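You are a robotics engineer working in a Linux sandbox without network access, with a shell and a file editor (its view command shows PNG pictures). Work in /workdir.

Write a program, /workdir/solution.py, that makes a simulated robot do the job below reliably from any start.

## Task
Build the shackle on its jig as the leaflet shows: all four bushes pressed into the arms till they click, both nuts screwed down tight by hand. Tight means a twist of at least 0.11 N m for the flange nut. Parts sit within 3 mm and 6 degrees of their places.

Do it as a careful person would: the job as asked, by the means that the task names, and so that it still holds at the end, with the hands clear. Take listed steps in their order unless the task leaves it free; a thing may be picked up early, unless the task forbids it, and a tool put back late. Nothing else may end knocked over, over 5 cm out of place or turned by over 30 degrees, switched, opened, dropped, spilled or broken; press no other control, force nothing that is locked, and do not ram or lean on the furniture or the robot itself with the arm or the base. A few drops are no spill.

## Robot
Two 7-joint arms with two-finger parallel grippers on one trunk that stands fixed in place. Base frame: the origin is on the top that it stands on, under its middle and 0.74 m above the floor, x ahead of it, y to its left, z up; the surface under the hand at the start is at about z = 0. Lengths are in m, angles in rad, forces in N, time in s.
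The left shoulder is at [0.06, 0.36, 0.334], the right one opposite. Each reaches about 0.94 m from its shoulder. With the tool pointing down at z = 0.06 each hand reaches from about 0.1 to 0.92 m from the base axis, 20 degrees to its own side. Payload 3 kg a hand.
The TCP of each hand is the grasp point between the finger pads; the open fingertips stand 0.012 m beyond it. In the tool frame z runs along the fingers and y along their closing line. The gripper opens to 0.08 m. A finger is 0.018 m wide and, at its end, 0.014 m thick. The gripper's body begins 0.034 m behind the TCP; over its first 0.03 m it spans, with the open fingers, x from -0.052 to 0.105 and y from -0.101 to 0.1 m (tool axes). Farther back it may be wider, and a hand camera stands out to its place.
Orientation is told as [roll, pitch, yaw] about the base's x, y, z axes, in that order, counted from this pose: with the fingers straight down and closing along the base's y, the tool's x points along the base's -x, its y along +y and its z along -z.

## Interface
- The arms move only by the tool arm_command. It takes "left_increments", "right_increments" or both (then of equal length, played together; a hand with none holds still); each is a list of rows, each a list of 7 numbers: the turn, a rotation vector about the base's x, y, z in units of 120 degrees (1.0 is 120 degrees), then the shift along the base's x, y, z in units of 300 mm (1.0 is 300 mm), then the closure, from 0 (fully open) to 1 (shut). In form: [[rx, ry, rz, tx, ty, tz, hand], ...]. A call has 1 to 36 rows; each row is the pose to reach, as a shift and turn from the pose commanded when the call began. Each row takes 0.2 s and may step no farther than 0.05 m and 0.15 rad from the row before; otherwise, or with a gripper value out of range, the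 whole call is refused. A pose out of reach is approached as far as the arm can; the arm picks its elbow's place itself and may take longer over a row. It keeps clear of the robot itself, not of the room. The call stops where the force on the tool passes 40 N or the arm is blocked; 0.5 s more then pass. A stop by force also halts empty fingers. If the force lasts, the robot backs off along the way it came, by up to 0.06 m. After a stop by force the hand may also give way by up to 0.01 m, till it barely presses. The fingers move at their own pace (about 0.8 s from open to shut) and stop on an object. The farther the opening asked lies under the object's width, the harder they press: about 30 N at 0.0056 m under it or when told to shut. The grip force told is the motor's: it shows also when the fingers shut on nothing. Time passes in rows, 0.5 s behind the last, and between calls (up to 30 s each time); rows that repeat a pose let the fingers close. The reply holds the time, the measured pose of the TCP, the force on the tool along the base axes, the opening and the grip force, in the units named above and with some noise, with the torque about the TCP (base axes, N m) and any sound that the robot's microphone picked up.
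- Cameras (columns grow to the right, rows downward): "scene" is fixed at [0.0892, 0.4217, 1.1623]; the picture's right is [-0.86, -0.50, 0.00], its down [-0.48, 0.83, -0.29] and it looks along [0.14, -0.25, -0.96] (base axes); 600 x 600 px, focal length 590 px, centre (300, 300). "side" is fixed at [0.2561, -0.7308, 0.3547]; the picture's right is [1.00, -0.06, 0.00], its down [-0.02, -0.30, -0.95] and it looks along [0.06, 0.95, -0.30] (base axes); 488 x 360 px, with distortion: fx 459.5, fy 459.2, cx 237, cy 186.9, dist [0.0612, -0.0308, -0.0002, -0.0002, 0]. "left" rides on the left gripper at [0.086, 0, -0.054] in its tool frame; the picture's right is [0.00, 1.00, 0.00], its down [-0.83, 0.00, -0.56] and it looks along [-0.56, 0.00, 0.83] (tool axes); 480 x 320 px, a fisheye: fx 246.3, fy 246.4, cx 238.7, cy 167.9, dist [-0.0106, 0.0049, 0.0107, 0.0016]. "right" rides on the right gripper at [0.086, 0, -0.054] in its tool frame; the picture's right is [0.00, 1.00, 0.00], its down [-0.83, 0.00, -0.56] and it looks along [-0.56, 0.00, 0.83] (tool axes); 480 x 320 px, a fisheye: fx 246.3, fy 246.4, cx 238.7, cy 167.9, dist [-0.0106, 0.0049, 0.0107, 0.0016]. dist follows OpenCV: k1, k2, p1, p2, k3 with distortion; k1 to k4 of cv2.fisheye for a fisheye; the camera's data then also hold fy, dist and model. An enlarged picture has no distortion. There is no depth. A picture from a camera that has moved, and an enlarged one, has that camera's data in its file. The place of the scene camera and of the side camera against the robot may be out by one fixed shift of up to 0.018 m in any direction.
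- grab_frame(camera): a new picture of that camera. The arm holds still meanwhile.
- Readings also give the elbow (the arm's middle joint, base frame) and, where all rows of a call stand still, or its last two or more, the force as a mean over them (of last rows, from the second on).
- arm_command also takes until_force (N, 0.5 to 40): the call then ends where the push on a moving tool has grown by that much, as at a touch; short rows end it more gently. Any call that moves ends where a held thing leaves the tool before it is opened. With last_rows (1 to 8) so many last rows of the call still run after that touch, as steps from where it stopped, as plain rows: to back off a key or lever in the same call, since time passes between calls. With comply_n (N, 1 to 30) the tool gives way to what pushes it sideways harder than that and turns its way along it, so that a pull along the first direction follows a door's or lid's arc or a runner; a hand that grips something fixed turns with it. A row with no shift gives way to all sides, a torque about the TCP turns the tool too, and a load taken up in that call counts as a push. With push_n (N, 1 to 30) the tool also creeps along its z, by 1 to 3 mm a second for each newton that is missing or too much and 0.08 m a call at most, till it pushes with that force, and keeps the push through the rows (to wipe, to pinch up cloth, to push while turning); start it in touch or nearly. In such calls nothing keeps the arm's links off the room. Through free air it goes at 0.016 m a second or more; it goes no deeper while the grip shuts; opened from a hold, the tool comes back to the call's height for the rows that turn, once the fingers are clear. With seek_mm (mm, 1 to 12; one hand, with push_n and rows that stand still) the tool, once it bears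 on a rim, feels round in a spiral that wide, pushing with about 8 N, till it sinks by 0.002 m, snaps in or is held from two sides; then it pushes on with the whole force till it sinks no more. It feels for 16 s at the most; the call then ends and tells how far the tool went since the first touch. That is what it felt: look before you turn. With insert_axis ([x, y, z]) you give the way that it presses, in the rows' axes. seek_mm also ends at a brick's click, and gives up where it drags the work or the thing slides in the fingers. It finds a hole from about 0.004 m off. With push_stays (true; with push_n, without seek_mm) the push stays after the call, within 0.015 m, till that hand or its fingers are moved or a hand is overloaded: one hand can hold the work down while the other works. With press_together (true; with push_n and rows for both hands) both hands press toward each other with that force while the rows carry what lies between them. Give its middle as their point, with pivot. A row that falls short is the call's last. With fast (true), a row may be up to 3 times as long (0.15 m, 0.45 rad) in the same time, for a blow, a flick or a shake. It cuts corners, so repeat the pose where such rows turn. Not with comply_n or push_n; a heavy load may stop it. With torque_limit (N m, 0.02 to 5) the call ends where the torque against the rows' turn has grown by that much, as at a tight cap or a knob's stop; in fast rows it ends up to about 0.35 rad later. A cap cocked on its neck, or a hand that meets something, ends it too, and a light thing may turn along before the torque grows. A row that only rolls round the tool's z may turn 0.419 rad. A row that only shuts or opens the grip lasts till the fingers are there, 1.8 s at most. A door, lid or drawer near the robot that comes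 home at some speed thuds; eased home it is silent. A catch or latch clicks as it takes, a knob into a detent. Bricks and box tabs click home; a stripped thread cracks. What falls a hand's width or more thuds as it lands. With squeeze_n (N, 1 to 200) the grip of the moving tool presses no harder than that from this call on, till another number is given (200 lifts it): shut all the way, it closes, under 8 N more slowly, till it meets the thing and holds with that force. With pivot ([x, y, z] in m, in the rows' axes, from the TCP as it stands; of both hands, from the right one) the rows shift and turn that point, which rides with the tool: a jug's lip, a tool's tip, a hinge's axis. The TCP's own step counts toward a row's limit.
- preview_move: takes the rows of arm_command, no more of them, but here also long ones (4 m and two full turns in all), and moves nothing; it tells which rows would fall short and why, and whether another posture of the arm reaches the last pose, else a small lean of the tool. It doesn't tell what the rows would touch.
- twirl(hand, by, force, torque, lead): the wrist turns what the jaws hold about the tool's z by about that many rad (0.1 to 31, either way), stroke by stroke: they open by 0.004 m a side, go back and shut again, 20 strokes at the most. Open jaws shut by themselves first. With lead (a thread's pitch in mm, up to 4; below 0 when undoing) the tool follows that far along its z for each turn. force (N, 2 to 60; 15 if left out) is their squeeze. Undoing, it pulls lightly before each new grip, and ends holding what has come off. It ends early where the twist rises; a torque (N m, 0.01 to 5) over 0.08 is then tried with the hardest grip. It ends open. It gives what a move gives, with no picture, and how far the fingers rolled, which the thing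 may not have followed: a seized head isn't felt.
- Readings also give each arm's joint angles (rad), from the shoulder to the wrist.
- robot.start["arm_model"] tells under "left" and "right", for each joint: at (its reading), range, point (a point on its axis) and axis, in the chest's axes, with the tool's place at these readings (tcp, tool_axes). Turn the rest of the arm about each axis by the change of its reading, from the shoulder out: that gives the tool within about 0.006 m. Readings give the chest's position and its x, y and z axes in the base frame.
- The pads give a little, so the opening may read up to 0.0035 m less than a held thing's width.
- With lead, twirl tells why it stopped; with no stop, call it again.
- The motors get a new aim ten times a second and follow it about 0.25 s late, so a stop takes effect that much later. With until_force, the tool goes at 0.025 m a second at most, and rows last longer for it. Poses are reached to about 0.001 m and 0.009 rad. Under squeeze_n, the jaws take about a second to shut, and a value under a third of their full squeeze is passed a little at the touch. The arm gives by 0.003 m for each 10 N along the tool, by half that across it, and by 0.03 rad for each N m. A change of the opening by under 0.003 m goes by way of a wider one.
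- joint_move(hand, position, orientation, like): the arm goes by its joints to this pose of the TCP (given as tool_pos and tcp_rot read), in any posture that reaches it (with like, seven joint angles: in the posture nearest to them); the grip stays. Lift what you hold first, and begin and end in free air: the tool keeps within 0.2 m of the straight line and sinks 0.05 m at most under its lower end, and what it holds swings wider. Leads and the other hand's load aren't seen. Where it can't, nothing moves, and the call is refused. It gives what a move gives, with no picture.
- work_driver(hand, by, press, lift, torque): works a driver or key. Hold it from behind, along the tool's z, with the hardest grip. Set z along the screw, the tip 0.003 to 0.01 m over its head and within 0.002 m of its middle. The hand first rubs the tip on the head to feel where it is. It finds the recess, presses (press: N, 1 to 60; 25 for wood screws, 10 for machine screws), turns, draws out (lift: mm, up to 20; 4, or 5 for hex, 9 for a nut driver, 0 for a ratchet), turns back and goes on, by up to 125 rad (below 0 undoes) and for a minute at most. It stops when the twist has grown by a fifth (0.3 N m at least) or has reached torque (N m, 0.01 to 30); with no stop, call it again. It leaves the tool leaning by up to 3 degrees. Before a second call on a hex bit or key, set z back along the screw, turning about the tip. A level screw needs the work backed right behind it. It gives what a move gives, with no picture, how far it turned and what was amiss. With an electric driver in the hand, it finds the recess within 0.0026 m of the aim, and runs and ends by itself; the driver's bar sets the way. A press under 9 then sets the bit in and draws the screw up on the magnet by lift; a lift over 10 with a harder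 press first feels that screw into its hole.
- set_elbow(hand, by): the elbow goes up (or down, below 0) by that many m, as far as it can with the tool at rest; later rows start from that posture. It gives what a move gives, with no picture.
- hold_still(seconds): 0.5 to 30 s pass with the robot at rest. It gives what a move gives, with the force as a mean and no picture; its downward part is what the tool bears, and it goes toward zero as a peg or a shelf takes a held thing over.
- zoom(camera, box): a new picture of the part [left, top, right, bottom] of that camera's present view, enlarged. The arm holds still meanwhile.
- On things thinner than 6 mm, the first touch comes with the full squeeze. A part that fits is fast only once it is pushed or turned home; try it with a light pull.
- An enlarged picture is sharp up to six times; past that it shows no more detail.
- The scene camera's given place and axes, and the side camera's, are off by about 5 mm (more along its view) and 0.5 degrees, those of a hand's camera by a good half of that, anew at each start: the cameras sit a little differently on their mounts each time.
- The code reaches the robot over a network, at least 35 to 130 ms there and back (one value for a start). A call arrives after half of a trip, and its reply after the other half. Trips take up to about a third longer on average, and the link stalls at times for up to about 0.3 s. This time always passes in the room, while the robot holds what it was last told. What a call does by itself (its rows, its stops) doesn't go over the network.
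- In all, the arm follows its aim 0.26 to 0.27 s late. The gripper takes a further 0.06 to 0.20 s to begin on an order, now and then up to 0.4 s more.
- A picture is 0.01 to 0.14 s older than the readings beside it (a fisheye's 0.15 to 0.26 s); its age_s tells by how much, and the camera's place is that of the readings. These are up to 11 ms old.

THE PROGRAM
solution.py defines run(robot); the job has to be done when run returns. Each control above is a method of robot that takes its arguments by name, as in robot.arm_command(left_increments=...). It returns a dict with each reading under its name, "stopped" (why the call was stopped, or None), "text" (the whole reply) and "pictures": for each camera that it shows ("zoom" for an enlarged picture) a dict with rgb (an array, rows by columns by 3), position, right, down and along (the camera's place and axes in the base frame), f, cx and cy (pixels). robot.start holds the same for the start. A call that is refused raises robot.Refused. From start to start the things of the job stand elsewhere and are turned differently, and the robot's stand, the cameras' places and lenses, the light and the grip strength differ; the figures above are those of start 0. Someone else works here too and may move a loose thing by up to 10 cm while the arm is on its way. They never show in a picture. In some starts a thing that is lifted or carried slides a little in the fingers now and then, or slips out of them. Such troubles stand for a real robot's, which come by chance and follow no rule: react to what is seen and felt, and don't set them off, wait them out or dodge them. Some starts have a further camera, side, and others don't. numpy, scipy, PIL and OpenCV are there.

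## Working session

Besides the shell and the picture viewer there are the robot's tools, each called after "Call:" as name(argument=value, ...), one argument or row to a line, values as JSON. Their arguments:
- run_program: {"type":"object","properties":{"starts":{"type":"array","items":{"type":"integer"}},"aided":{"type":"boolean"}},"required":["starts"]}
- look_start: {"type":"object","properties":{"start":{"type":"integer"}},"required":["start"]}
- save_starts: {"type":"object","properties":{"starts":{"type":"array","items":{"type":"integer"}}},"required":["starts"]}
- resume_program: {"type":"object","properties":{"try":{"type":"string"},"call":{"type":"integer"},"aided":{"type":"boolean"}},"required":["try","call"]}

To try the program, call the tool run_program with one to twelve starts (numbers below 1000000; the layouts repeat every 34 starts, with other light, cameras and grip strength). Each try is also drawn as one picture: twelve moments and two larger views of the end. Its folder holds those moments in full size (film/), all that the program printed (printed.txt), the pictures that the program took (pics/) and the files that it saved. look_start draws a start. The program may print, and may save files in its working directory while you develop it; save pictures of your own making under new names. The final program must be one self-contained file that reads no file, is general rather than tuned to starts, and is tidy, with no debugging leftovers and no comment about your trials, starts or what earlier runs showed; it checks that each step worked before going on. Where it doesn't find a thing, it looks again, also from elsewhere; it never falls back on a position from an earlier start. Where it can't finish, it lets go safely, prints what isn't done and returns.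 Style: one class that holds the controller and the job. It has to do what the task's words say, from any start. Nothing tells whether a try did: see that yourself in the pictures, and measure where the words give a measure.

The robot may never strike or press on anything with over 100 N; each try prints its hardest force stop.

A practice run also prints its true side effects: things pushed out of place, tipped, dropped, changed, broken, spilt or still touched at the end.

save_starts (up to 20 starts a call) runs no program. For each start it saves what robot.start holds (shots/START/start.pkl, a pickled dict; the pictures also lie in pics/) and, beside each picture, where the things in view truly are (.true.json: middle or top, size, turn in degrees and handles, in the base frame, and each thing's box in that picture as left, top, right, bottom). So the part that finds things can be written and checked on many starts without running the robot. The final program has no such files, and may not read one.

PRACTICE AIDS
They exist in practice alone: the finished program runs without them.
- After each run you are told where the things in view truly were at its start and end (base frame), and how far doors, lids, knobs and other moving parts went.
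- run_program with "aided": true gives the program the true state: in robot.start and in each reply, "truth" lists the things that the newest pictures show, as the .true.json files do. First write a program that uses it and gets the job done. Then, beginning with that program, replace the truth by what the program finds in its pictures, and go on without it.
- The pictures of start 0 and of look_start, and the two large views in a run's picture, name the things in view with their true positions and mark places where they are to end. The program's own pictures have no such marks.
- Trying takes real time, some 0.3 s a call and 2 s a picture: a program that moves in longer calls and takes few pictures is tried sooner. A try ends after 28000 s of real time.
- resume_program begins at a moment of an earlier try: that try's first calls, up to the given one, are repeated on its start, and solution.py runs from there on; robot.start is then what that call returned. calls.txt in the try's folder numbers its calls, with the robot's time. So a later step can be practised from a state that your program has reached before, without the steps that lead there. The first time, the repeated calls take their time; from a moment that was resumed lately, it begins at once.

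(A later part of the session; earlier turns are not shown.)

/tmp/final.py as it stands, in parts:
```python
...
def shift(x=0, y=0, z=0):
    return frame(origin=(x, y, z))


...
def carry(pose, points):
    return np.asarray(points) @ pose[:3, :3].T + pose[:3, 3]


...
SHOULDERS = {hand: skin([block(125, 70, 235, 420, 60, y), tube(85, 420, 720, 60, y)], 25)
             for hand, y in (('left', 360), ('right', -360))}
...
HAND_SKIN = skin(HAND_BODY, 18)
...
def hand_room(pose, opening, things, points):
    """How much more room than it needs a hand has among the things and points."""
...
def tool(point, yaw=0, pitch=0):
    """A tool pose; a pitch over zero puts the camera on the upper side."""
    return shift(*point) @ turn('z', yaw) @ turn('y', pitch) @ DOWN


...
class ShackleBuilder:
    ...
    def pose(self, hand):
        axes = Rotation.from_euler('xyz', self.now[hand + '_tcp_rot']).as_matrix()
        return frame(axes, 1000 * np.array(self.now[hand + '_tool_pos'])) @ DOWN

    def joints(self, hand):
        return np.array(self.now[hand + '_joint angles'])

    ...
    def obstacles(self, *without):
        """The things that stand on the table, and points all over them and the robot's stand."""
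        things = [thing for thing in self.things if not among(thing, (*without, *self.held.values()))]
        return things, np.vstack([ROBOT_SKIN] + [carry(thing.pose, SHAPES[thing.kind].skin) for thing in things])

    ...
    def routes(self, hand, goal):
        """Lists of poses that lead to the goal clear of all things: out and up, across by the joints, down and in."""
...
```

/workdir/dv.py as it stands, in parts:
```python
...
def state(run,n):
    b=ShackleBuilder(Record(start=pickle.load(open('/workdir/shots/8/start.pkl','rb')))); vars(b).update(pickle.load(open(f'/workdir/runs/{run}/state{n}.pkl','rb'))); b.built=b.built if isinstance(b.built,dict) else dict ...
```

```bash
cd /workdir; grep -v "plan_pick" runs/041_start186/log.txt | cut -c1-200 | grep -B4 -A22 "finds no way" | head -60; grep -n "passed 40\|force on the tool\|40 N" runs/041_start14[16]/texts.txt | cut -c1-330
```

```text
checkpoint 561
#568 t925 c0.1 inspect arm [ 428.97 -487.72   19.98] lean0.0 yaw98.2 d[ 0.18 -0.41 -0.02] clear0.49
#572 t933 c0.1 inspect arm [ 428.99 -487.69   19.98] lean0.1 yaw98.2 d[ 0.02  0.03 -0.  ] clear0.49
#576 t938 c0.0 take arm True 22.7
#620 TROUBLE step 2 the right hand finds no way
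checkpoint 620
#625 t972 c0.2 check_grip [-0.3   0.01  0.31] [0.  0.3 0.1] clear0.40
  #627 touch3 [  49.55 -140.66   -0.12] miss [ 0.41 -0.01  5.88]
#629 t979 c0.8 put_down [ 449.5 -150.7]
#637 t1000 c0.1 inspect arm [ 440.09 -149.95    0.03] lean0.0 yaw-179.8 d[0.1  0.05 0.03] clear0.48
#641 t1004 c0.1 inspect arm [ 440.13 -149.93    0.09] lean0.1 yaw-179.9 d[0.04 0.02 0.06] clear0.46
#647 t1011 c0.0 take arm True 22.6
#652 t1019 c0.3 check_grip [-0.11  0.05  0.14] [-0.   0.2 -0. ] clear0.39
  #657 touch4 [ 0.4  -0.29 23.93] miss [ 0.37  0.32 11.97]
#657 t1030 c0.0 put_on 
checkpoint 659
#665 t1049 c0.1 inspect bush [ 168.99 -430.04    0.  ] lean0.0 yaw0.0 d[0.19 0.07 0.  ] clear0.60
#669 t1056 c0.1 inspect bush [ 168.98 -429.95    0.  ] lean0.0 yaw0.0 d[-0.01  0.09  0.  ] clear0.60
#673 t1061 c0.0 take bush True 29.1
#678 t1070 c0.2 check_grip [-0.28 -0.06  0.03] [-0.   0.1 -0.1] clear0.54
#683 t1079 c0.0 put_on 
  #689 touch8 [-54.74  -5.3   60.8 ] miss [0.92 0.26 4.75]
#690 t1096 c0.4 press ['heard: snap']
checkpoint 690
#695 t1109 c0.1 inspect bush [156.15  70.05   0.  ] lean0.0 yaw0.0 d[0.99 0.07 0.  ] clear0.59
#700 t1117 c0.1 inspect bush [156.15  70.02   0.  ] lean0.0 yaw0.0 d[-0.01 -0.02  0.  ] clear0.57
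#706 t1124 c0.0 take bush True 29.2
runs/041_start141/texts.txt:74:117 arm_command {'left_increments': 12, 'until_force': 3} 159.1 left [441.1  89.8  16.8] [-0.7, 0.1, 0.2] 0.0187 stopped in row 8 (left hand): the force on the tool changed by as much as was asked; the commanded pose now lies on the row's line, as far along as the tool got
runs/041_start141/texts.txt:162:235 arm_command {'left_increments': 11, 'until_force': 4} 355.1 left [299.8 -56.   87.6] [-0.5, 1.2, -0.4] 0.0112 stopped in row 3 (left hand): the force on the tool changed by as much as was asked; the commanded pose now lies on the row's line, as far along as the tool got
runs/041_start141/texts.txt:186:263 arm_command {'left_increments': 11, 'until_force': 4} 387.9 left [300.3  53.8  76.5] [0.9, 1.9, -0.1] 0.0109 stopped in row 2 (left hand): the force on the tool changed by as much as was asked; the commanded pose now lies on the row's line, as far along as the tool got
runs/041_start141/texts.txt:209:290 arm_command {'left_increments': 14, 'until_force': 4} 423.1 left [300.3   8.6  40. ] [0.3, 0.6, -0.2] 0.0225 stopped in row 6 (left hand): the force on the tool changed by as much as was asked; the commanded pose now lies on the row's line, as far along as the tool got
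runs/041_start141/texts.txt:246:330 arm_command {'left_increments': 17, 'until_force': 8} 495.5 left [302.7 -58.8  60.9] [0.1, -0.2, 1.2] 0.0153 heard: snap ; stopped in row 17 (left hand): the force on the tool changed by as much as was asked; the commanded pose now lies on the row's line, as far along as the tool got
runs/041_start141/texts.txt:279:366 arm_command {'right_increments': 19, 'until_force': 8} 556.9 right [303.4  58.5  61.1] [0.3, 0.1, 0.1] 0.0148 heard: snap ; stopped in row 19 (right hand): the force on the tool changed by as much as was asked; the commanded pose now lies on the row's line, as far along as the tool got
runs/041_start141/texts.txt:297:387 arm_command {'right_increments': 12, 'until_force': 3} 590.3 right [ 509.3 -489.6   17.6] [-0.2, -0.2, -2.6] 0.008 stopped in row 9 (right hand): the force on the tool changed by as much as was asked; the commanded pose now lies on the row's line, as far along as the tool got
runs/041_start141/texts.txt:318:411 arm_command {'right_increments': 14, 'until_force': 4} 624.9 right [300.2   9.5  63.3] [-0.1, 0.1, -2.2] 0.008 stopped in row 6 (right hand): the force on the tool changed by as much as was asked; the commanded pose now lies on the row's line, as far along as the tool got
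runs/041_start141/texts.txt:369:489 arm_command {'right_increments': 16, 'until_force': 2} 746.0 right [261.1  26.1  38.9] [-0.4, -0.2, 0.5] 0.0 stopped in row 11 (right hand): the force on the tool changed by as much as was asked; the commanded pose now lies on the row's line, as far along as the tool got
runs/041_start141/texts.txt:371:491 arm_command {'right_increments': 31, 'push_n': 3.5} 759.3 right [186.5  69.6  12.3] [-0.7, 1.3, -0.4] 0.0 stopped in row 25 (right hand): the force on the tool passed its limit at 40 N (the readings are from after the stop); the commanded pose is now the measured one
runs/041_start141/texts.txt:448:619 arm_command {'right_increments': 16, 'until_force': 2} 1007.6 right [251.1  91.3  39.2] [0.1, 0.0, -0.4] 0.0 stopped in row 16 (right hand): the force on the tool changed by as much as was asked; the commanded pose now lies on the row's line, as far along as the tool got
runs/041_start141/texts.txt:500:698 arm_command {'right_increments': 14, 'until_force': 4} 1112.8 right [300.3  19.5  83.1] [0.0, -0.3, 0.3] 0.0227 stopped in row 5 (right hand): the force on the tool changed by as much as was asked; the commanded pose now lies on the row's line, as far along as the tool got
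runs/041_start141/texts.txt:616:843 arm_command {'left_increments': 19, 'until_force': 8} 1280.9 left [300.4 -55.6 102.5] [0.5, -0.5, 0.2] 0.0151 heard: snap ; stopped in row 18 (left hand): the force on the tool changed by as much as was asked; the commanded pose now lies on the row's line, as far along as the tool got
runs/041_start141/texts.txt:704:961 arm_command {'right_increments': 19, 'until_force': 8} 1495.7 right [301.2  54.1 102.5] [0.5, -0.6, 1.4] 0.015 heard: snap ; stopped in row 18 (right hand): the force on the tool changed by as much as was asked; the commanded pose now lies on the row's line, as far along as the tool got
runs/041_start141/texts.txt:722:982 arm_command {'right_increments': 7, 'until_force': 4} 1523.2 right [304.6 -55.8 120.7] [-0.6, -0.9, 1.3] 0.0186 stopped in row 5 (right hand): the force on the tool changed by as much as was asked; the commanded pose now lies on the row's line, as far along as the tool got
runs/041_start141/texts.txt:725:985 arm_command {'right_increments': 9, 'until_force': 7} 1527.5 right [299.9 -54.8 118.2] [-0.7, -0.7, 1.2] 0.0186 stopped in row 8 (right hand): the force on the tool changed by as much as was asked; the commanded pose now lies on the row's line, as far along as the tool got
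runs/041_start141/texts.txt:760:1023 arm_command {'left_increments': 8, 'until_force': 4} 1728.3 left [304.   54.8 120.8] [-0.8, -1.3, 0.3] 0.0182 stopped in row 5 (left hand): the force on the tool changed by as much as was asked; the commanded pose now lies on the row's line, as far along as the tool got
runs/041_start141/texts.txt:763:1026 arm_command {'left_increments': 10, 'until_force': 7} 1732.5 left [299.6  54.8 118.3] [0.5, 0.2, 0.2] 0.0182 stopped in row 8 (left hand): the force on the tool changed by as much as was asked; the commanded pose now lies on the row's line, as far along as the tool got
runs/041_start146/texts.txt:81:124 arm_command {'left_increments': 11, 'until_force': 4} 160.5 left [301.8 -55.2  76.5] [-0.9, -0.1, -0.3] 0.011 stopped in row 3 (left hand): the force on the tool changed by as much as was asked; the commanded pose now lies on the row's line, as far along as the tool got
runs/041_start146/texts.txt:168:242 arm_command {'left_increments': 11, 'until_force': 4} 338.6 left [300.1  54.5  88. ] [-0.3, 1.8, 1.9] 0.0113 stopped in row 3 (left hand): the force on the tool changed by as much as was asked; the commanded pose now lies on the row's line, as far along as the tool got
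runs/041_start146/texts.txt:239:343 arm_command {'left_increments': 14, 'until_force': 4} 490.6 left [300.5   8.1  40.3] [0.0, -0.2, 0.3] 0.0223 stopped in row 5 (left hand): the force on the tool changed by as much as was asked; the commanded pose now lies on the row's line, as far along as the tool got
runs/041_start146/texts.txt:269:375 arm_command {'left_increments': 19, 'until_force': 8} 553.4 left [303.6 -59.2  60.8] [-0.3, 0.0, 0.1] 0.0155 heard: snap ; stopped in row 18 (left hand): the force on the tool changed by as much as was asked; the commanded pose now lies on the row's line, as far along as the tool got
runs/041_start146/texts.txt:299:408 arm_command {'right_increments': 19, 'until_force': 8} 618.8 right [302.1  58.   60.7] [0.2, 0.5, 1.6] 0.0148 heard: snap ; stopped in row 19 (right hand): the force on the tool changed by as much as was asked; the commanded pose now lies on the row's line, as far along as the tool got
runs/041_start146/texts.txt:317:429 arm_command {'right_increments': 12, 'until_force': 3} 654.2 right [ 409.8 -450.3   21.5] [0.7, 0.3, -2.4] 0.0078 stopped in row 9 (right hand): the force on the tool changed by as much as was asked; the commanded pose now lies on the row's line, as far along as the tool got
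runs/041_start146/texts.txt:341:456 arm_command {'right_increments': 14, 'until_force': 4} 688.5 right [299.5   8.3  65.3] [0.1, -0.3, -3.3] 0.0078 stopped in row 6 (right hand): the force on the tool changed by as much as was asked; the commanded pose now lies on the row's line, as far along as the tool got
runs/041_start146/texts.txt:349:465 arm_command {'right_increments': 15, 'until_force': 2} 720.4 right [ 378.1 -105.7   39.3] [-0.3, 0.1, 0.2] 0.0 stopped in row 10 (right hand): the force on the tool changed by as much as was asked; the commanded pose now lies on the row's line, as far along as the tool got
runs/041_start146/texts.txt:350:466 arm_command {'right_increments': 30, 'push_n': 3.5} 724.2 right [392.3 -91.3  38.3] [-1.0, -0.5, -0.1] 0.0 stopped in row 16 (right hand): the force on the tool passed its limit at 40 N (the readings are from after the stop); the commanded pose is now the measured one
runs/041_start146/texts.txt:382:523 arm_command {'right_increments': 16, 'until_force': 2} 814.4 right [ 383.6 -100.5   38.6] [-0.5, 0.4, -0.2] 0.0 stopped in row 13 (right hand): the force on the tool changed by as much as was asked; the commanded pose now lies on the row's line, as far along as the tool got
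runs/041_start146/texts.txt:418:584 arm_command {'right_increments': 16, 'until_force': 2} 917.9 right [397.8 -24.6  25.3] [-0.5, 0.0, 0.3] 0.0 stopped in row 13 (right hand): the force on the tool changed by as much as was asked; the commanded pose now lies on the row's line, as far along as the tool got
runs/041_start146/texts.txt:501:718 arm_command {'left_increments': 16, 'until_force': 2} 1105.1 left [334.8  -9.1  37.3] [0.4, 0.4, 0.4] 0.0 stopped in row 14 (left hand): the force on the tool changed by as much as was asked; the commanded pose now lies on the row's line, as far along as the tool got
runs/041_start146/texts.txt:547:791 arm_command {'right_increments': 14, 'until_force': 4} 1198.8 right [300.3 -20.6  81.5] [-0.1, -0.6, 0.0] 0.0221 stopped in row 5 (right hand): the force on the tool changed by as much as was asked; the commanded pose now lies on the row's line, as far along as the tool got
runs/041_start146/texts.txt:577:824 arm_command {'left_increments': 19, 'until_force': 8} 1253.7 left [300.8 -55.7 102.3] [-0.1, 0.2, 0.7] 0.015 heard: snap ; stopped in row 19 (left hand): the force on the tool changed by as much as was asked; the commanded pose now lies on the row's line, as far along as the tool got
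runs/041_start146/texts.txt:610:860 arm_command {'right_increments': 19, 'until_force': 8} 1312.9 right [300.3  55.6 102.6] [-0.6, 0.3, 0.1] 0.015 heard: snap ; stopped in row 18 (right hand): the force on the tool changed by as much as was asked; the commanded pose now lies on the row's line, as far along as the tool got
runs/041_start146/texts.txt:674:953 arm_command {'right_increments': 7, 'until_force': 4} 1428.6 right [304.1 -53.9 120.2] [0.3, 0.7, 0.4] 0.0179 stopped in row 5 (right hand): the force on the tool changed by as much as was asked; the commanded pose now lies on the row's line, as far along as the tool got
runs/041_start146/texts.txt:677:956 arm_command {'right_increments': 9, 'until_force': 7} 1432.3 right [300.5 -53.8 117.8] [-0.1, -1.3, 0.9] 0.0179 stopped in row 6 (right hand): the force on the tool changed by as much as was asked; the commanded pose now lies on the row's line, as far along as the tool got
runs/041_start146/texts.txt:711:993 arm_command {'left_increments': 12, 'until_force': 3} 1663.8 left [441.6  88.9  20. ] [0.2, -0.1, -0.4] 0.0245 stopped in row 8 (left hand): the force on the tool changed by as much as was asked; the commanded pose now lies on the row's line, as far along as the tool got
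runs/041_start146/texts.txt:773:1084 arm_command {'left_increments': 12, 'until_force': 3} 1796.5 left [440.2  90.5  17.4] [1.2, -0.3, -0.9] 0.0239 stopped in row 10 (left hand): the force on the tool changed by as much as was asked; the commanded pose now lies on the row's line, as far along as the tool got
runs/041_start146/texts.txt:872:1214 arm_command {'right_increments': 8, 'until_force': 4} 2009.8 right [304.1  55.4 119.2] [0.0, 1.4, -0.1] 0.0184 stopped in row 7 (right hand): the force on the tool changed by as much as was asked; the commanded pose now lies on the row's line, as far along as the tool got
runs/041_start146/texts.txt:875:1217 arm_command {'right_increments': 10, 'until_force': 7} 2014.0 right [299.2  55.1 116.8] [0.6, -0.9, 0.8] 0.0184 stopped in row 9 (right hand): the force on the tool changed by as much as was asked; the commanded pose now lies on the row's line, as far along as the tool got
```

```bash
cd /workdir; grep -v "checkpoint" runs/041_start186/log.txt | cut -c1-170 | sed -n '/DROP step 9/,$p' | uniq | grep -v "plan_pick failed" | head -30; awk '$1>=905' runs/041_start186/texts.txt | grep -v hold_still | tail -12 | cut -c1-260; echo; awk '$1>=574 && $1<=583' runs/041_start186/texts.txt | cut -c1-300
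```

```text
#899 DROP step 9 nut [-11.75  31.03  18.58]
#901 TROUBLE step 9 the nut has slipped out of the fingers
#946 t1506 c13.3 find_loose_parts ji0:0.74 le63:0.51 sp0:0.41 bo0:0.50 bo0:0.48 sp0:0.31 ar0:0.39 ar0:0.39 bu0:0.54 bu0:0.57 bu0:0.51 bu0:0.47 bo0:0.46 nu41:0.55 nu180:0.
#946 t1506 c5.2 plan_pick left w26 tilt10 rel170 cost2.57
#946 t1506 c3.0 plan_pick left w26 tilt0 rel180 cost2.08
#946 t1506 c6.5 plan_pick left w26 tilt10 rel170 cost2.50
#946 t1506 c3.6 plan_pick left w26 tilt10 rel170 cost2.52
#946 t1506 c14.8 plan_pick left w26 tilt30 rel150 cost3.86
#946 t1506 c14.6 plan_pick left w26 tilt20 rel160 cost3.63
#946 t1506 c12.3 plan_pick left w26 tilt20 rel160 cost4.02
#946 t1506 c13.4 plan_pick left w26 tilt30 rel150 cost5.00
#946 t1506 c17.1 plan_pick left w26 tilt30 rel150 cost5.00
#946 t1506 c17.0 plan_pick left w26 tilt30 rel150 cost5.11
#946 t1506 c144.3 plan_slide left [ 268.22 -224.32   41.56] lean27.0 yaw0.0 open0 pushedFalse way [-70.71  70.71]
#988 t1541 c5.2 plan_pick left w26 tilt10 rel170 cost2.57
#988 t1541 c5.4 plan_pick left w26 tilt10 rel170 cost2.50
#988 t1541 c11.6 plan_pick left w26 tilt20 rel160 cost3.63
#988 t1541 c11.2 plan_pick left w26 tilt20 rel160 cost4.02
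#988 t1541 c16.3 plan_pick left w26 tilt30 rel150 cost5.00
#988 t1541 c13.8 plan_pick left w26 tilt30 rel150 cost5.11
#988 t1541 c13.3 plan_pick left w26 tilt40 rel140 cost4.19
#988 t1541 c5.0 plan_pick left w26 tilt10 rel170 cost3.05
#988 t1541 c12.8 plan_pick left w26 tilt40 rel140 cost5.13
#988 t1541 c13.2 plan_pick left w26 tilt50 rel130 cost5.22
#988 t1541 c145.4 plan_slide left [ 260.28 -218.83   39.93] lean59.0 yaw157.5 open0 pushedFalse way [-60.62  35.  ]
#993 t1609 c0.1 inspect nut [ 273.8 -224.9   25. ] lean180.0 yaw-157.3 d[ 0.25 -0.57  0.  ] clear0.55
  #995 touch2 [-19.09  39.08  39.1 ] miss [ 0.62 -0.47  8.17]
#998 t1626 c325.0 slide 
#998 TROUBLE step 9 the left hand cannot get out of the way
#998 t1626 c7.9 plan_pick left w26 tilt0 rel180 cost2.40
987 preview_move left hand would fall short: row 20, 21, 22, 23, 24 (row 20: the arm would meet the other arm; short by 0.108 m and 0.0 rad; another posture of the arm reaches the last pose)
988 preview_move left hand would fall short: row 19, 20, 21, 22, 23 (row 19: the arm would meet the other arm; short by 0.098 m and 0.0 rad; another posture of the arm reaches the last pose)
989 preview_move ok
990 arm_command {'left_increments': 32} 1603.4 left [348.2 168.3 136.7] [0.4, 0.5, -1.2] 0.0 
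991 arm_command {'left_increments': 20} 1608.1 left [ 221.8 -202.4   74.9] [0.8, 0.3, -0.4] 0.0 
994 arm_command {'left_increments': 4} 1610.9 left [ 260.1 -218.9   49.2] [-0.1, -0.3, -0.5] 0.0 
995 arm_command {'left_increments': 16, 'until_force': 2} 1613.9 left [ 260.9 -219.3   39.1] [0.3, 0.2, 0.6] 0.0 stopped in row 11 (left hand): the force on the tool changed by as much as was asked; the commanded pose now lies on the row's line, as far along a
996 arm_command {'left_increments': 36, 'push_n': 3.5} 1621.7 left [ 252. -210.   26.] [8.4, -9.1, 17.7] 0.0 
997 arm_command {'left_increments': 11, 'push_n': 3.5} 1624.6 left [ 207.8 -184.3   21.6] [1.6, 0.4, 0.3] 0.0 
998 arm_command {'left_increments': 6} 1626.5 left [ 168.3 -167.9   57.9] [-0.3, 0.4, 0.1] 0.0 
999 preview_move ok
1000 arm_command {'right_increments': 6} 1658.5 right [ 140.2 -820.1  399.4] [-0.3, 0.0, 0.2] 0.0398 

574 arm_command {'right_increments': 2} 934.5 right [ 429.9 -496.3   77.1] [0.1, 1.0, 0.8] 0.0318 
575 arm_command {'right_increments': 8, 'until_force': 6} 936.8 right [ 430.7 -496.5   36.1] [-0.2, -0.5, -0.1] 0.0318 
576 arm_command {'right_increments': 2} 938.2 right [ 430.5 -496.7   36.2] [-0.5, -1.1, -0.5] 0.0227 
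577 arm_command {'right_increments': 2} 939.3 right [ 430.4 -497.3   50.5] [0.2, -0.2, -1.5] 0.0227 
578 preview_move ok
579 arm_command {'right_increments': 29} 946.7 right [ 321.6 -244.1  213.2] [0.1, 0.6, -1.0] 0.0225 
580 arm_command {'right_increments': 12} 948.1 right [ 308.9 -213.9  233.9] [-0.5, 0.4, -1.0] 0.0225 right hand out of reach, approached as far as the arm can: row 4 (row 4: joint 3, 7 at its end (1 is at the shoulder); short by 0.007 m and 0.052 rad)
581 preview_move right hand would fall short: row 9, 10, 11, 12, 13, 14 (row 9: joint 3, 7 at its end (1 is at the shoulder); short by 0.017 m and 0.227 rad; another posture of the arm reaches the last pose)
582 preview_move right hand would fall short: row 8, 9, 10, 11, 12, 13, 14 (row 8: joint 3, 7 at its end (1 is at the shoulder); short by 0.007 m and 0.105 rad; another posture of the arm reaches the last pose)
583 preview_move right hand would fall short: row 8, 9, 10, 11, 12, 13, 14 (row 8: joint 3, 7 at its end (1 is at the shoulder); short by 0.013 m and 0.14 rad; another posture of the arm reaches the last pose)
```

```bash
cd /workdir; cat > s38.py <<'E'
from s18 import *
b=state('041_start186',998); h='left'; T=b.aim[h]; print(T, b.joints(h))
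things,standing=b.obstacles(); points=np.vstack([standing,SHOULDERS['right'],carry(b.pose('right'),HAND_SKIN)])
for back in (0,50,100):
    for ahead in (0,140):
        A=T@shift(z=-back); B=shift(ahead,0,300-A[2,3])@A
        print(back,ahead,np.array([hand_room(P,0,things,standing) for P in np.linspace(A,B,9)]).round(),np.array([hand_room(P,0,things,points) for P in np.linspace(A,B,5)]).round())
print(len(list(islice(b.routes(h,tool((140,820,400),1)),3))))
E
python s38.py
```

```text
[[   0.49   -0.39    0.78  168.54]
 [  -0.21   -0.92   -0.32 -167.98]
 [   0.85   -0.     -0.53   58.11]
 [   0.      0.      0.      1.  ]] [ 0.52  0.98  1.06  2.31 -2.13  1.58 -0.64]
0 0 [-4. -4. -4. -4. -2.  9. 26. 26. 26.] [-4. -4. -2. 26. 26.]
0 140 [-4. -4. -0.  4. 13. 22. 26. 26. 26.] [-4. -0. 13. 26. 26.]
50 0 [-5. -5. -5. -5. -4.  2. 14. 26. 26.] [-5. -5. -4. 14. 26.]
50 140 [ -5. -12. -18. -17. -13.   8.  26.  26.  26.] [ -5. -18. -13.  26.  26.]
100 0 [-5. -5. -5. -5. -5. -2. -0.  7. 26.] [-5. -5. -5. -0. 26.]
100 140 [ -5. -12. -19. -25. -21.  -4.  19.  26.  26.] [ -5. -19. -21.  19.  26.]
0
```

```bash
cd /workdir && ls && wc -l src/*.py && cat src/c_motion.py
```

```text
__pycache__
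c1.py
c2.py
c3.py
c4.py
cal.npy
cal_left.npy
dv.py
e1.py
e2.py
ed.py
eng0.py
f1.py
fitjig.py
fitparts.py
g1.py
g2.py
g3.py
g4.py
g5.py
g6.py
g7.py
g8.py
lib0.py
lint.py
mk.sh
mo0.py
mont.py
mos.py
mount8.pkl
mt.py
n1.py
n2.py
near.pkl
p1.py
p2.py
p3.py
p4.py
pics
q1.py
q2.py
q3.py
q4.py
q5.py
q6.py
r1.py
r2.py
r3.py
runs
s1.py
s10.py
s11.py
s12.py
s13.py
s14.py
s15.py
s16.py
s17.py
s18.py
s19.py
s2.py
s20.py
s21.py
s22.py
s23.py
s24.py
s25.py
s26.py
s27.py
s28.py
s29.py
s3.py
s30.py
s31.py
s32.py
s33.py
s34.py
s35.py
s36.py
s37.py
s38.py
s4.py
s5.py
s6.py
s7.py
s8.py
s9.py
sh.py
shots
solution.py
src
src_035
src_038
src_040
start0
stress.txt
t1.py
t2.py
t3.py
t4.py
t5.py
t6.py
t7.py
t8.py
tab.py
tru.py
tt.py
v
z_drag.py
z_probe2.py
z_probe3.py
z_probe_old.py
z_run_main.py
   363 src/a_geo.py
   507 src/b_vision.py
   316 src/c_motion.py
   114 src/d_look.py
   520 src/e_job.py
   107 src/z_dev.py
     6 src/z_run.py
  1933 total
SIDES = {'left': 1, 'right': -1}
OTHER = {'left': 'right', 'right': 'left'}
OPEN, SLACK = 80, 10
SEEN = 0.22
PITCH, TIGHT, THREAD, NUT_GRIP = 1.75, 0.2, 28, 17
PECKS = [(0, 0, 0)] * 2 + [(radius * np.cos(0.8 * pi * i), radius * np.sin(0.8 * pi * i), 0)
                           for radius in (0.9, 1.8) for i in range(5)]
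TWISTS = [(0, 0, radians(degrees)) for degrees in (0, 7, -7, 14, -14, 21, -21, 28, -28, 35, -35, 42, -42, 49, -49)]
PRODS = ((0, 0, (-27, -15, 0, 20, 35, 48, 55, 59)), (OPEN, -0.21, (55, 58)), (OPEN, 0.21, (55, 58)))
COST = attrgetter('cost')
LAYERS = (('bolt', 12), ('arm', 24), ('bush', 26), ('spacer', 46), ('arm', 68), ('bush', 70), ('nut', 90))
STEPS = [(kind, x, z) for kind, z in LAYERS for x in ((0,) if kind in LINKS else ENDS)]


def among(thing, things):
    return any(thing is each for each in things)


class ShackleBuilder:
    """Controls the robot and does the job. A step that fails raises RuntimeError."""

    def __init__(self, robot):
        self.robot = robot
        self.now = robot.start
        self.heard = ''
        self.moved = False
        self.lens = {hand: robot.start['pictures'][hand] for hand in SIDES}
        self.links = {hand: {key: np.array(value) for key, value in robot.start['arm_model'][hand].items()}
                      for hand in SIDES}
        self.chest = 1000 * np.array(robot.start['chest position'])
        self.mount = {hand: MOUNT for hand in SIDES}
        self.aim = {hand: self.pose(hand) for hand in SIDES}
        self.landings = {hand: 1 for hand in SIDES}
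        self.opening = {hand: OPEN for hand in SIDES}
        self.held = {hand: None for hand in SIDES}
        self.things = []
        self.built = {}
        self.jig = np.eye(4)
        self.barred = []
        self.unsure = False
        self.lookouts = cycle(((350, 100, 480), (320, 40, 440), (380, 150, 460)))

    # ------------------------------------------------------------ readings

    def call(self, control, **arguments):
        try:
            self.now = getattr(self.robot, control)(**arguments)
        except self.robot.Refused as refusal:
            raise RuntimeError(f'{control} was refused: {refusal}') from refusal
        self.heard += self.now['text']
        self.moved = control != 'hold_still'

    def pose(self, hand):
        axes = Rotation.from_euler('xyz', self.now[hand + '_tcp_rot']).as_matrix()
        return frame(axes, 1000 * np.array(self.now[hand + '_tool_pos'])) @ DOWN

    def joints(self, hand):
        return np.array(self.now[hand + '_joint angles'])

    def width(self, hand):
        return 1000 * self.now[hand + '_gripper_width']

    def force(self, hand):
        return np.array(self.now[hand + '_ft_force'])

    # ------------------------------------------------------------ kinematics and clearance

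    def chain(self, hand, angles):
        """For rows of joint angles: a point on each joint's axis, these axes, and the tool's pose."""
        links, count = self.links[hand], len(angles)
        axes, origin = np.tile(np.eye(3), (count, 1, 1)), np.tile(self.chest, (count, 1))
        points, spindles = np.zeros((2, count, 7, 3))
        for i, (point, axis) in enumerate(zip(1000 * links['point'], links['axis'])):
            points[:, i], spindles[:, i] = axes @ point + origin, axes @ axis
            axes = axes @ Rotation.from_rotvec(np.outer(angles[:, i] - links['at'][i], axis)).as_matrix()
            origin = points[:, i] - axes @ point
        poses = np.tile(np.eye(4), (count, 1, 1))
        poses[:, :3, :3], poses[:, :3, 3] = axes @ links['tool_axes'].T, axes @ (1000 * links['tcp']) + origin
        return points, spindles, poses

    def postures(self, hand, goals, angles=None, rounds=36):
        """Joint angles for tool poses, with the elbow up, and how strained each is (inf if out of reach)."""
        goals, links = np.array(goals), self.links[hand]
        low, high = (links['range'] + (0.08, -0.08)).T
        if angles is None:
            wrists = goals[:, :3, 3] - 200 * goals[:, :3, 2] - 1000 * links['point'][0]
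            angles = np.tile([0, 0.1, 0, 2.2, 0, 0.7, 0], (len(goals), 1))
            angles[:, 0] = np.arctan2(wrists[:, 1], wrists[:, 0]) * links['axis'][0][2]
            _, spindles, poses = self.chain(hand, angles)
            rest = poses[:, :3, :3].transpose(0, 2, 1) @ goals[:, :3, :3]
            roll = np.arctan2(rest[:, 1, 0] - rest[:, 0, 1], rest[:, 0, 0] + rest[:, 1, 1])
            roll *= np.sign(spindles[0, 6] @ poses[0, :3, 2])
            middle = (low[6] + high[6]) / 2
            angles[:, 6] = (roll - middle + pi) % (2 * pi) - pi + middle
        for count in range(rounds):
            points, spindles, poses = self.chain(hand, angles)
            twist = Rotation.from_matrix(goals[:, :3, :3] @ poses[:, :3, :3].transpose(0, 2, 1)).as_rotvec()
            error = np.c_[goals[:, :3, 3] - poses[:, :3, 3], 200 * twist][..., None]
            effect = np.concatenate([np.cross(spindles, poses[:, None, :3, 3] - points), 200 * spindles], 2)
            pull = (-0.2 * angles * (0, 0, 1, 0, 0.1, 0, 0) * (count < rounds - 10))[..., None]
            for _ in range(2):
                jacobian = effect.transpose(0, 2, 1)
                step = pull + effect @ np.linalg.solve(jacobian @ effect + 200 * np.eye(6), error - jacobian @ pull)
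                step = step[..., 0]
                effect = effect * ~((angles >= high) & (step > 0) | (angles <= low) & (step < 0))[..., None]
            angles = np.clip(angles + step / np.maximum(1, np.abs(step).max(1, keepdims=True) / 0.4), low, high)
        margin = np.minimum(angles - low, high - angles)
        strain = (np.maximum(0, 1 - margin / (0.3, 0.2, 0.3, 0.2, 0.3, 0.3, 0.4)) ** 2).sum(1)
        strain += np.abs(angles[:, 2]) + 0.2 * np.abs(angles[:, 4]) + 3 * np.maximum(0, 0.9 - angles[:, 3])
        return angles, np.where(norm(error, axis=(1, 2)) < 0.5, strain, np.inf)

    def obstacles(self, *without):
        """The things that stand on the table, and points all over them and the robot's stand."""
        things = [thing for thing in self.things if not among(thing, (*without, *self.held.values()))]
        return things, np.vstack([ROBOT_SKIN] + [carry(thing.pose, SHAPES[thing.kind].skin) for thing in things])

    def arm_gap(self, hand, angles, points):
        """The room between the wrist and forearm at rows of joint angles and the table or the points."""
        joints = self.chain(hand, np.atleast_2d(angles))[0]
        balls = np.vstack([joints[:, 4] + part * (joints[:, 3] - joints[:, 4]) for part in (0, 0.25, 0.5)])
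        points = points[points[:, 2] > balls[:, 2].min() - 110]
        leeway = np.where(np.abs(points[:, 1]) > 200, 32, 20) * ((points[:, 0] < 200) & (points[:, 2] > 120))
        return min(headroom(balls), *((norm(points - ball, axis=1) + leeway).min(initial=200) for ball in balls)) - 85

    def stances(self, hand, offers, obstacles, back=100, tight=False):
        """Of offers of a tool pose, an opening and a cost: those that the hand can take and leave, cheapest first.

        Tight ones, a little nearer to things, come in too where the hand holds a part: no grip is just as planned.
        """
        least = -1.5 * bool(tight or self.held[hand])
        shoulder = self.chest + (60, 360 * SIDES[hand], 0)
        offers = [Record(hand=hand, **vars(offer)) for offer in offers
                  if norm(offer.pose[:3, 3] - 200 * offer.pose[:3, 2] - shoulder) < 780]
        for offer in offers:
            offer.cost += np.arccos(-0.9999 * offer.pose[2, 2]) + max(0, -100 - SIDES[hand] * offer.pose[1, 3]) / 200
        offers.sort(key=COST)
        for barred in (each for each in self.barred if each.hand == hand):
            offers = [each for each in offers if (np.abs(each.pose - barred.pose)[:3] > (0.13, 0.13, 0.13, 12)).any()]
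        obstacles, waiting = (obstacles[0], np.vstack([obstacles[1], SHOULDERS[OTHER[hand]]])), []
        while offers:
            batch, offers = offers[:36], offers[36:]
            rooms = [hand_room(offer.pose, offer.opening, *obstacles) for offer in batch]
            batch = [(offer, room) for offer, room in zip(batch, rooms) if room > least]
            if batch:
                poses = [offer.pose @ shift(z=-way) for offer, _ in batch for way in (0, back)]
                angles, strains = self.postures(hand, poses)
                for (offer, room), row, strain in zip(batch, angles[::2], strains.reshape(-1, 2).max(1)):
                    offer.angles, offer.cost = row, offer.cost + strain + max(0, 1 - room / 8) + 2 * (room < 0)
                    waiting += [offer] * bool(strain < 3)
                waiting.sort(key=COST)
            while waiting and (not offers or waiting[0].cost < offers[0].cost + 0.5):
                offer = waiting.pop(0)
                ways = [offer.pose @ shift(z=-back * part) for part in (0.2, 0.5, 1)] + [shift(z=12) @ offer.pose]
                if (self.arm_gap(hand, offer.angles, obstacles[1]) > 0
                        and all(hand_room(pose, offer.opening, *obstacles) > least for pose in ways)):
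                    yield offer

    def best_stance(self, hands, offers, obstacles, back=100):
        return next(merge(*(self.stances(hand, offers, obstacles, back) for hand in hands), key=COST), None)

    # ------------------------------------------------------------ moves

    def rows(self, hand, poses):
        rows, last = [], np.zeros(3)
        for way, spin in (difference(self.aim[hand], pose) for pose in poses):
            last = min(spin, spin * (1 - 2 * pi / (norm(spin) + 1e-9)), key=lambda each: norm(each - last))
            rows.append(np.r_[last / radians(120), way / 300, 1 - self.opening[hand] / OPEN].tolist())
        return {hand + '_increments': rows}

    def play(self, hand, poses, **options):
        """One call through the poses; tells whether nothing stopped the hand."""
        self.call('arm_command', **self.rows(hand, poses), **options)
        through = not self.now['stopped'] and not any('out of reach' in key for key in self.now)
        self.reckon(hand, poses[-1], through)
        part = self.held[hand]
        if part and self.width(hand) < 3:
            self.held[hand], self.unsure = None, True
            raise RuntimeError(f'the {part.kind} has slipped out of the fingers')
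        return through

    def reckon(self, hand, aim, through):
        """Keeps track of the commanded pose.

        The arm lands a little beside its aim, anew with each move, so the aim is reckoned from the
        commands and drawn to the readings only slowly.
        """
        here, (way, spin) = self.pose(hand), difference(self.aim[hand], aim)
        if 'is now the measured one' in self.now['text']:
            aim = here
        elif not through:
            aim = shift(*way * (way @ (here - aim)[:3, 3]) / (way @ way + 1e-9)) @ aim
        miss, twist = difference(aim, here)
        free = norm(self.force(hand)) < 4
        if norm(miss) > (2 if free else 6) or norm(twist) > 0.025:
            self.reckon_anew(hand)
            return
        gains = [0, 0]
        if free and through and norm(way) > 3:
            self.landings[hand] = min(5, self.landings[hand] + 1)
            gains = [1 / self.landings[hand], 0.3 * (norm(spin) > 0.03)]
        self.aim[hand] = stepped(aim, gains[0] * miss, gains[1] * twist)

    def reckon_anew(self, hand):
        self.aim[hand], self.landings[hand] = self.pose(hand), 1

    def glide(self, hand, path, pace=46, rest=0, **options):
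        """Goes through poses in straight lines; tells whether nothing stopped the hand."""
        poses = [self.aim[hand]]
        for goal in path:
            start = poses[-1]
            way, spin = difference(start, goal)
            count = int(np.ceil(max(norm(way) / pace, norm(spin) / 0.125)))
            poses += [stepped(start, part * way, part * spin) for part in np.arange(1, count + 1) / count]
        poses = (poses[1:] or poses) + [poses[-1]] * rest
        while poses:
            count = 1
            while count < min(36, len(poses)) and norm(difference(self.aim[hand], poses[count])[1]) < 2.9:
                count += 1
            if not self.play(hand, poses[:count], **options):
                return False
            poses = poses[count:]
            if poses and norm(difference(self.aim[hand], poses[0])[0]) > 49:
                poses.insert(0, shift(*0.5 * (self.aim[hand] - poses[0])[:3, 3]) @ poses[0])
        return True

    def settle(self, hand, goal):
        """Sees that the hand has come to a pose."""
        for _ in range(4):
            if apart(self.aim[hand], goal) < 0.7:
                return
            self.glide(hand, [goal], pace=15, rest=1)
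        if apart(self.pose(hand), goal) > 4:
            raise RuntimeError(f'the {hand} hand does not get to its place')

    def set_opening(self, hand, opening):
        self.opening[hand] = opening
        self.play(hand, [self.aim[hand]] * 2)

    def routes(self, hand, goal):
        """Lists of poses that lead to the goal clear of all things: out and up, across by the joints, down and in."""
        things, standing = self.obstacles()
        points = np.vstack([standing, SHOULDERS[OTHER[hand]], carry(self.pose(OTHER[hand]), HAND_SKIN)])
        ends, held = (self.aim[hand], goal), self.held[hand]
        angles, strain = self.postures(hand, [goal])
        load = carry(inv(held.grasp), SHAPES[held.kind].skin[::5]) if held else np.zeros((1, 3))
        opening = held.width if held else max(self.opening[hand], self.width(hand))

        def room(pose, cloud, margin=0):
            return min(gaps(carry(pose, load), things).min() / 1.5, hand_room(pose, opening + margin, things, cloud))

        def free(pose):
            margin = min(18, *(apart(pose, end) / 5 - 3 for end in ends))
            return room(pose, points, max(0, margin)) > margin

        @cache
        def leg(end, height, back, ahead):
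            poses = [ends[end], ends[end] @ shift(z=-back)]
            poses.append(shift(ahead, 0, max(0, height - poses[1][2, 3])) @ poses[1])
            tight = min(0, room(poses[0], standing))
            clear = all(room(pose, standing) > tight * max(0, 1 - apart(pose, poses[0]) / 40) - 2
                        for i in (0, 1) for pose in np.linspace(poses[i], poses[i + 1], 11)[1:])
            return poses if clear else None

        lowest, detours = min(end[2, 3] for end in ends), list(product((0, 100), (0, 140)))
        options = product(np.arange(lowest, max(lowest + 1, 460) * np.isfinite(strain[0]), 30), detours, detours)
        for height, *ways in sorted(options, key=lambda option: option[0] + 0.7 * np.sum(option[1:])):
            out, back = (leg(end, height, *way) for end, way in enumerate(ways))
            if not out or not back:
                continue
            first, last = self.postures(hand, [out[2], back[2]], np.array([self.joints(hand), angles[0]]), 12)[0]
            sweep = np.linspace(first, last, 3 + int(np.abs(last - first).max() / 0.08))
            arc, chord = self.chain(hand, sweep)[2], np.linspace(out[2], back[2], len(sweep))
            for straight in (0.5, 0, 1):
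                path = arc.copy()
                path[:, :3, 3] += straight * (chord - arc)[:, :3, 3]
                path[:, 2, 3] = np.maximum(path[:, 2, 3], height)
                if all(map(free, path[1:-1])):
                    passing, strains = self.postures(hand, path[1:-1:3], sweep[1:-1:3], 12)
                    if strains.max() < np.inf and self.arm_gap(hand, passing, points) > -10:
                        yield [*out[1:], *path[3:-2:3], *back[::-1]]
                        break

    def cross(self, hand, goal, onward=()):
        """Follows the first route that the robot can take to the goal and onward; tells whether it got there."""
        for _ in range(2):
            routes = islice(self.routes(hand, goal), 40)
            route = next((route for route in routes if self.allows(hand, [*route, *onward])), None)
            if route is None:
                break
            if self.glide(hand, route, rest=2):
                return True
        return False

    def allows(self, hand, poses):
        """Whether the robot's own limits let a hand go through the poses."""
        return 'would fall short' not in self.robot.preview_move(**self.rows(hand, poses))['text']

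    def arrive(self, hand, goal, stance=None, beyond=()):
        """Takes a hand to a pose in free air, if it can go on to the stance and beyond; else the stance is barred."""
        other = OTHER[hand]
        if not self.held[other] and SIDES[other] * self.pose(other)[1, 3] < min(750, 700 - SIDES[hand] * goal[1, 3]):
            self.park(other)
        if self.cross(hand, goal, [stance.pose, *beyond] if stance else []):
            self.settle(hand, goal)
            return True
        self.barred += [stance] * bool(stance)
        return False

    def travel(self, hand, goal, stance=None):
        if not self.arrive(hand, goal, stance):
            raise RuntimeError(f'the {hand} hand finds no way')

    def park(self, hand):
        if not self.cross(hand, tool((140, 820 * SIDES[hand], 400), SIDES[hand])):
            raise RuntimeError(f'the {hand} hand cannot get out of the way')
```

```bash
cd /workdir && cat s38.py && cat mk.sh
```

```text
from s18 import *
b=state('041_start186',998); h='left'; T=b.aim[h]; print(T, b.joints(h))
things,standing=b.obstacles(); points=np.vstack([standing,SHOULDERS['right'],carry(b.pose('right'),HAND_SKIN)])
for back in (0,50,100):
    for ahead in (0,140):
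        A=T@shift(z=-back); B=shift(ahead,0,300-A[2,3])@A
        print(back,ahead,np.array([hand_room(P,0,things,standing) for P in np.linspace(A,B,9)]).round(),np.array([hand_room(P,0,things,points) for P in np.linspace(A,B,5)]).round())
print(len(list(islice(b.routes(h,tool((140,820,400),1)),3))))
#!/bin/bash
cd /workdir; rm -f resume.pkl resume.txt
cat src/[a-e]_*.py src/z_dev.py src/z_run.py > solution.py
if [ -n "$1" ]; then cp runs/$1/state$2.pkl resume.pkl; echo $2 > resume.txt; fi
python -m pyflakes solution.py 2>/dev/null; python -m py_compile solution.py
```

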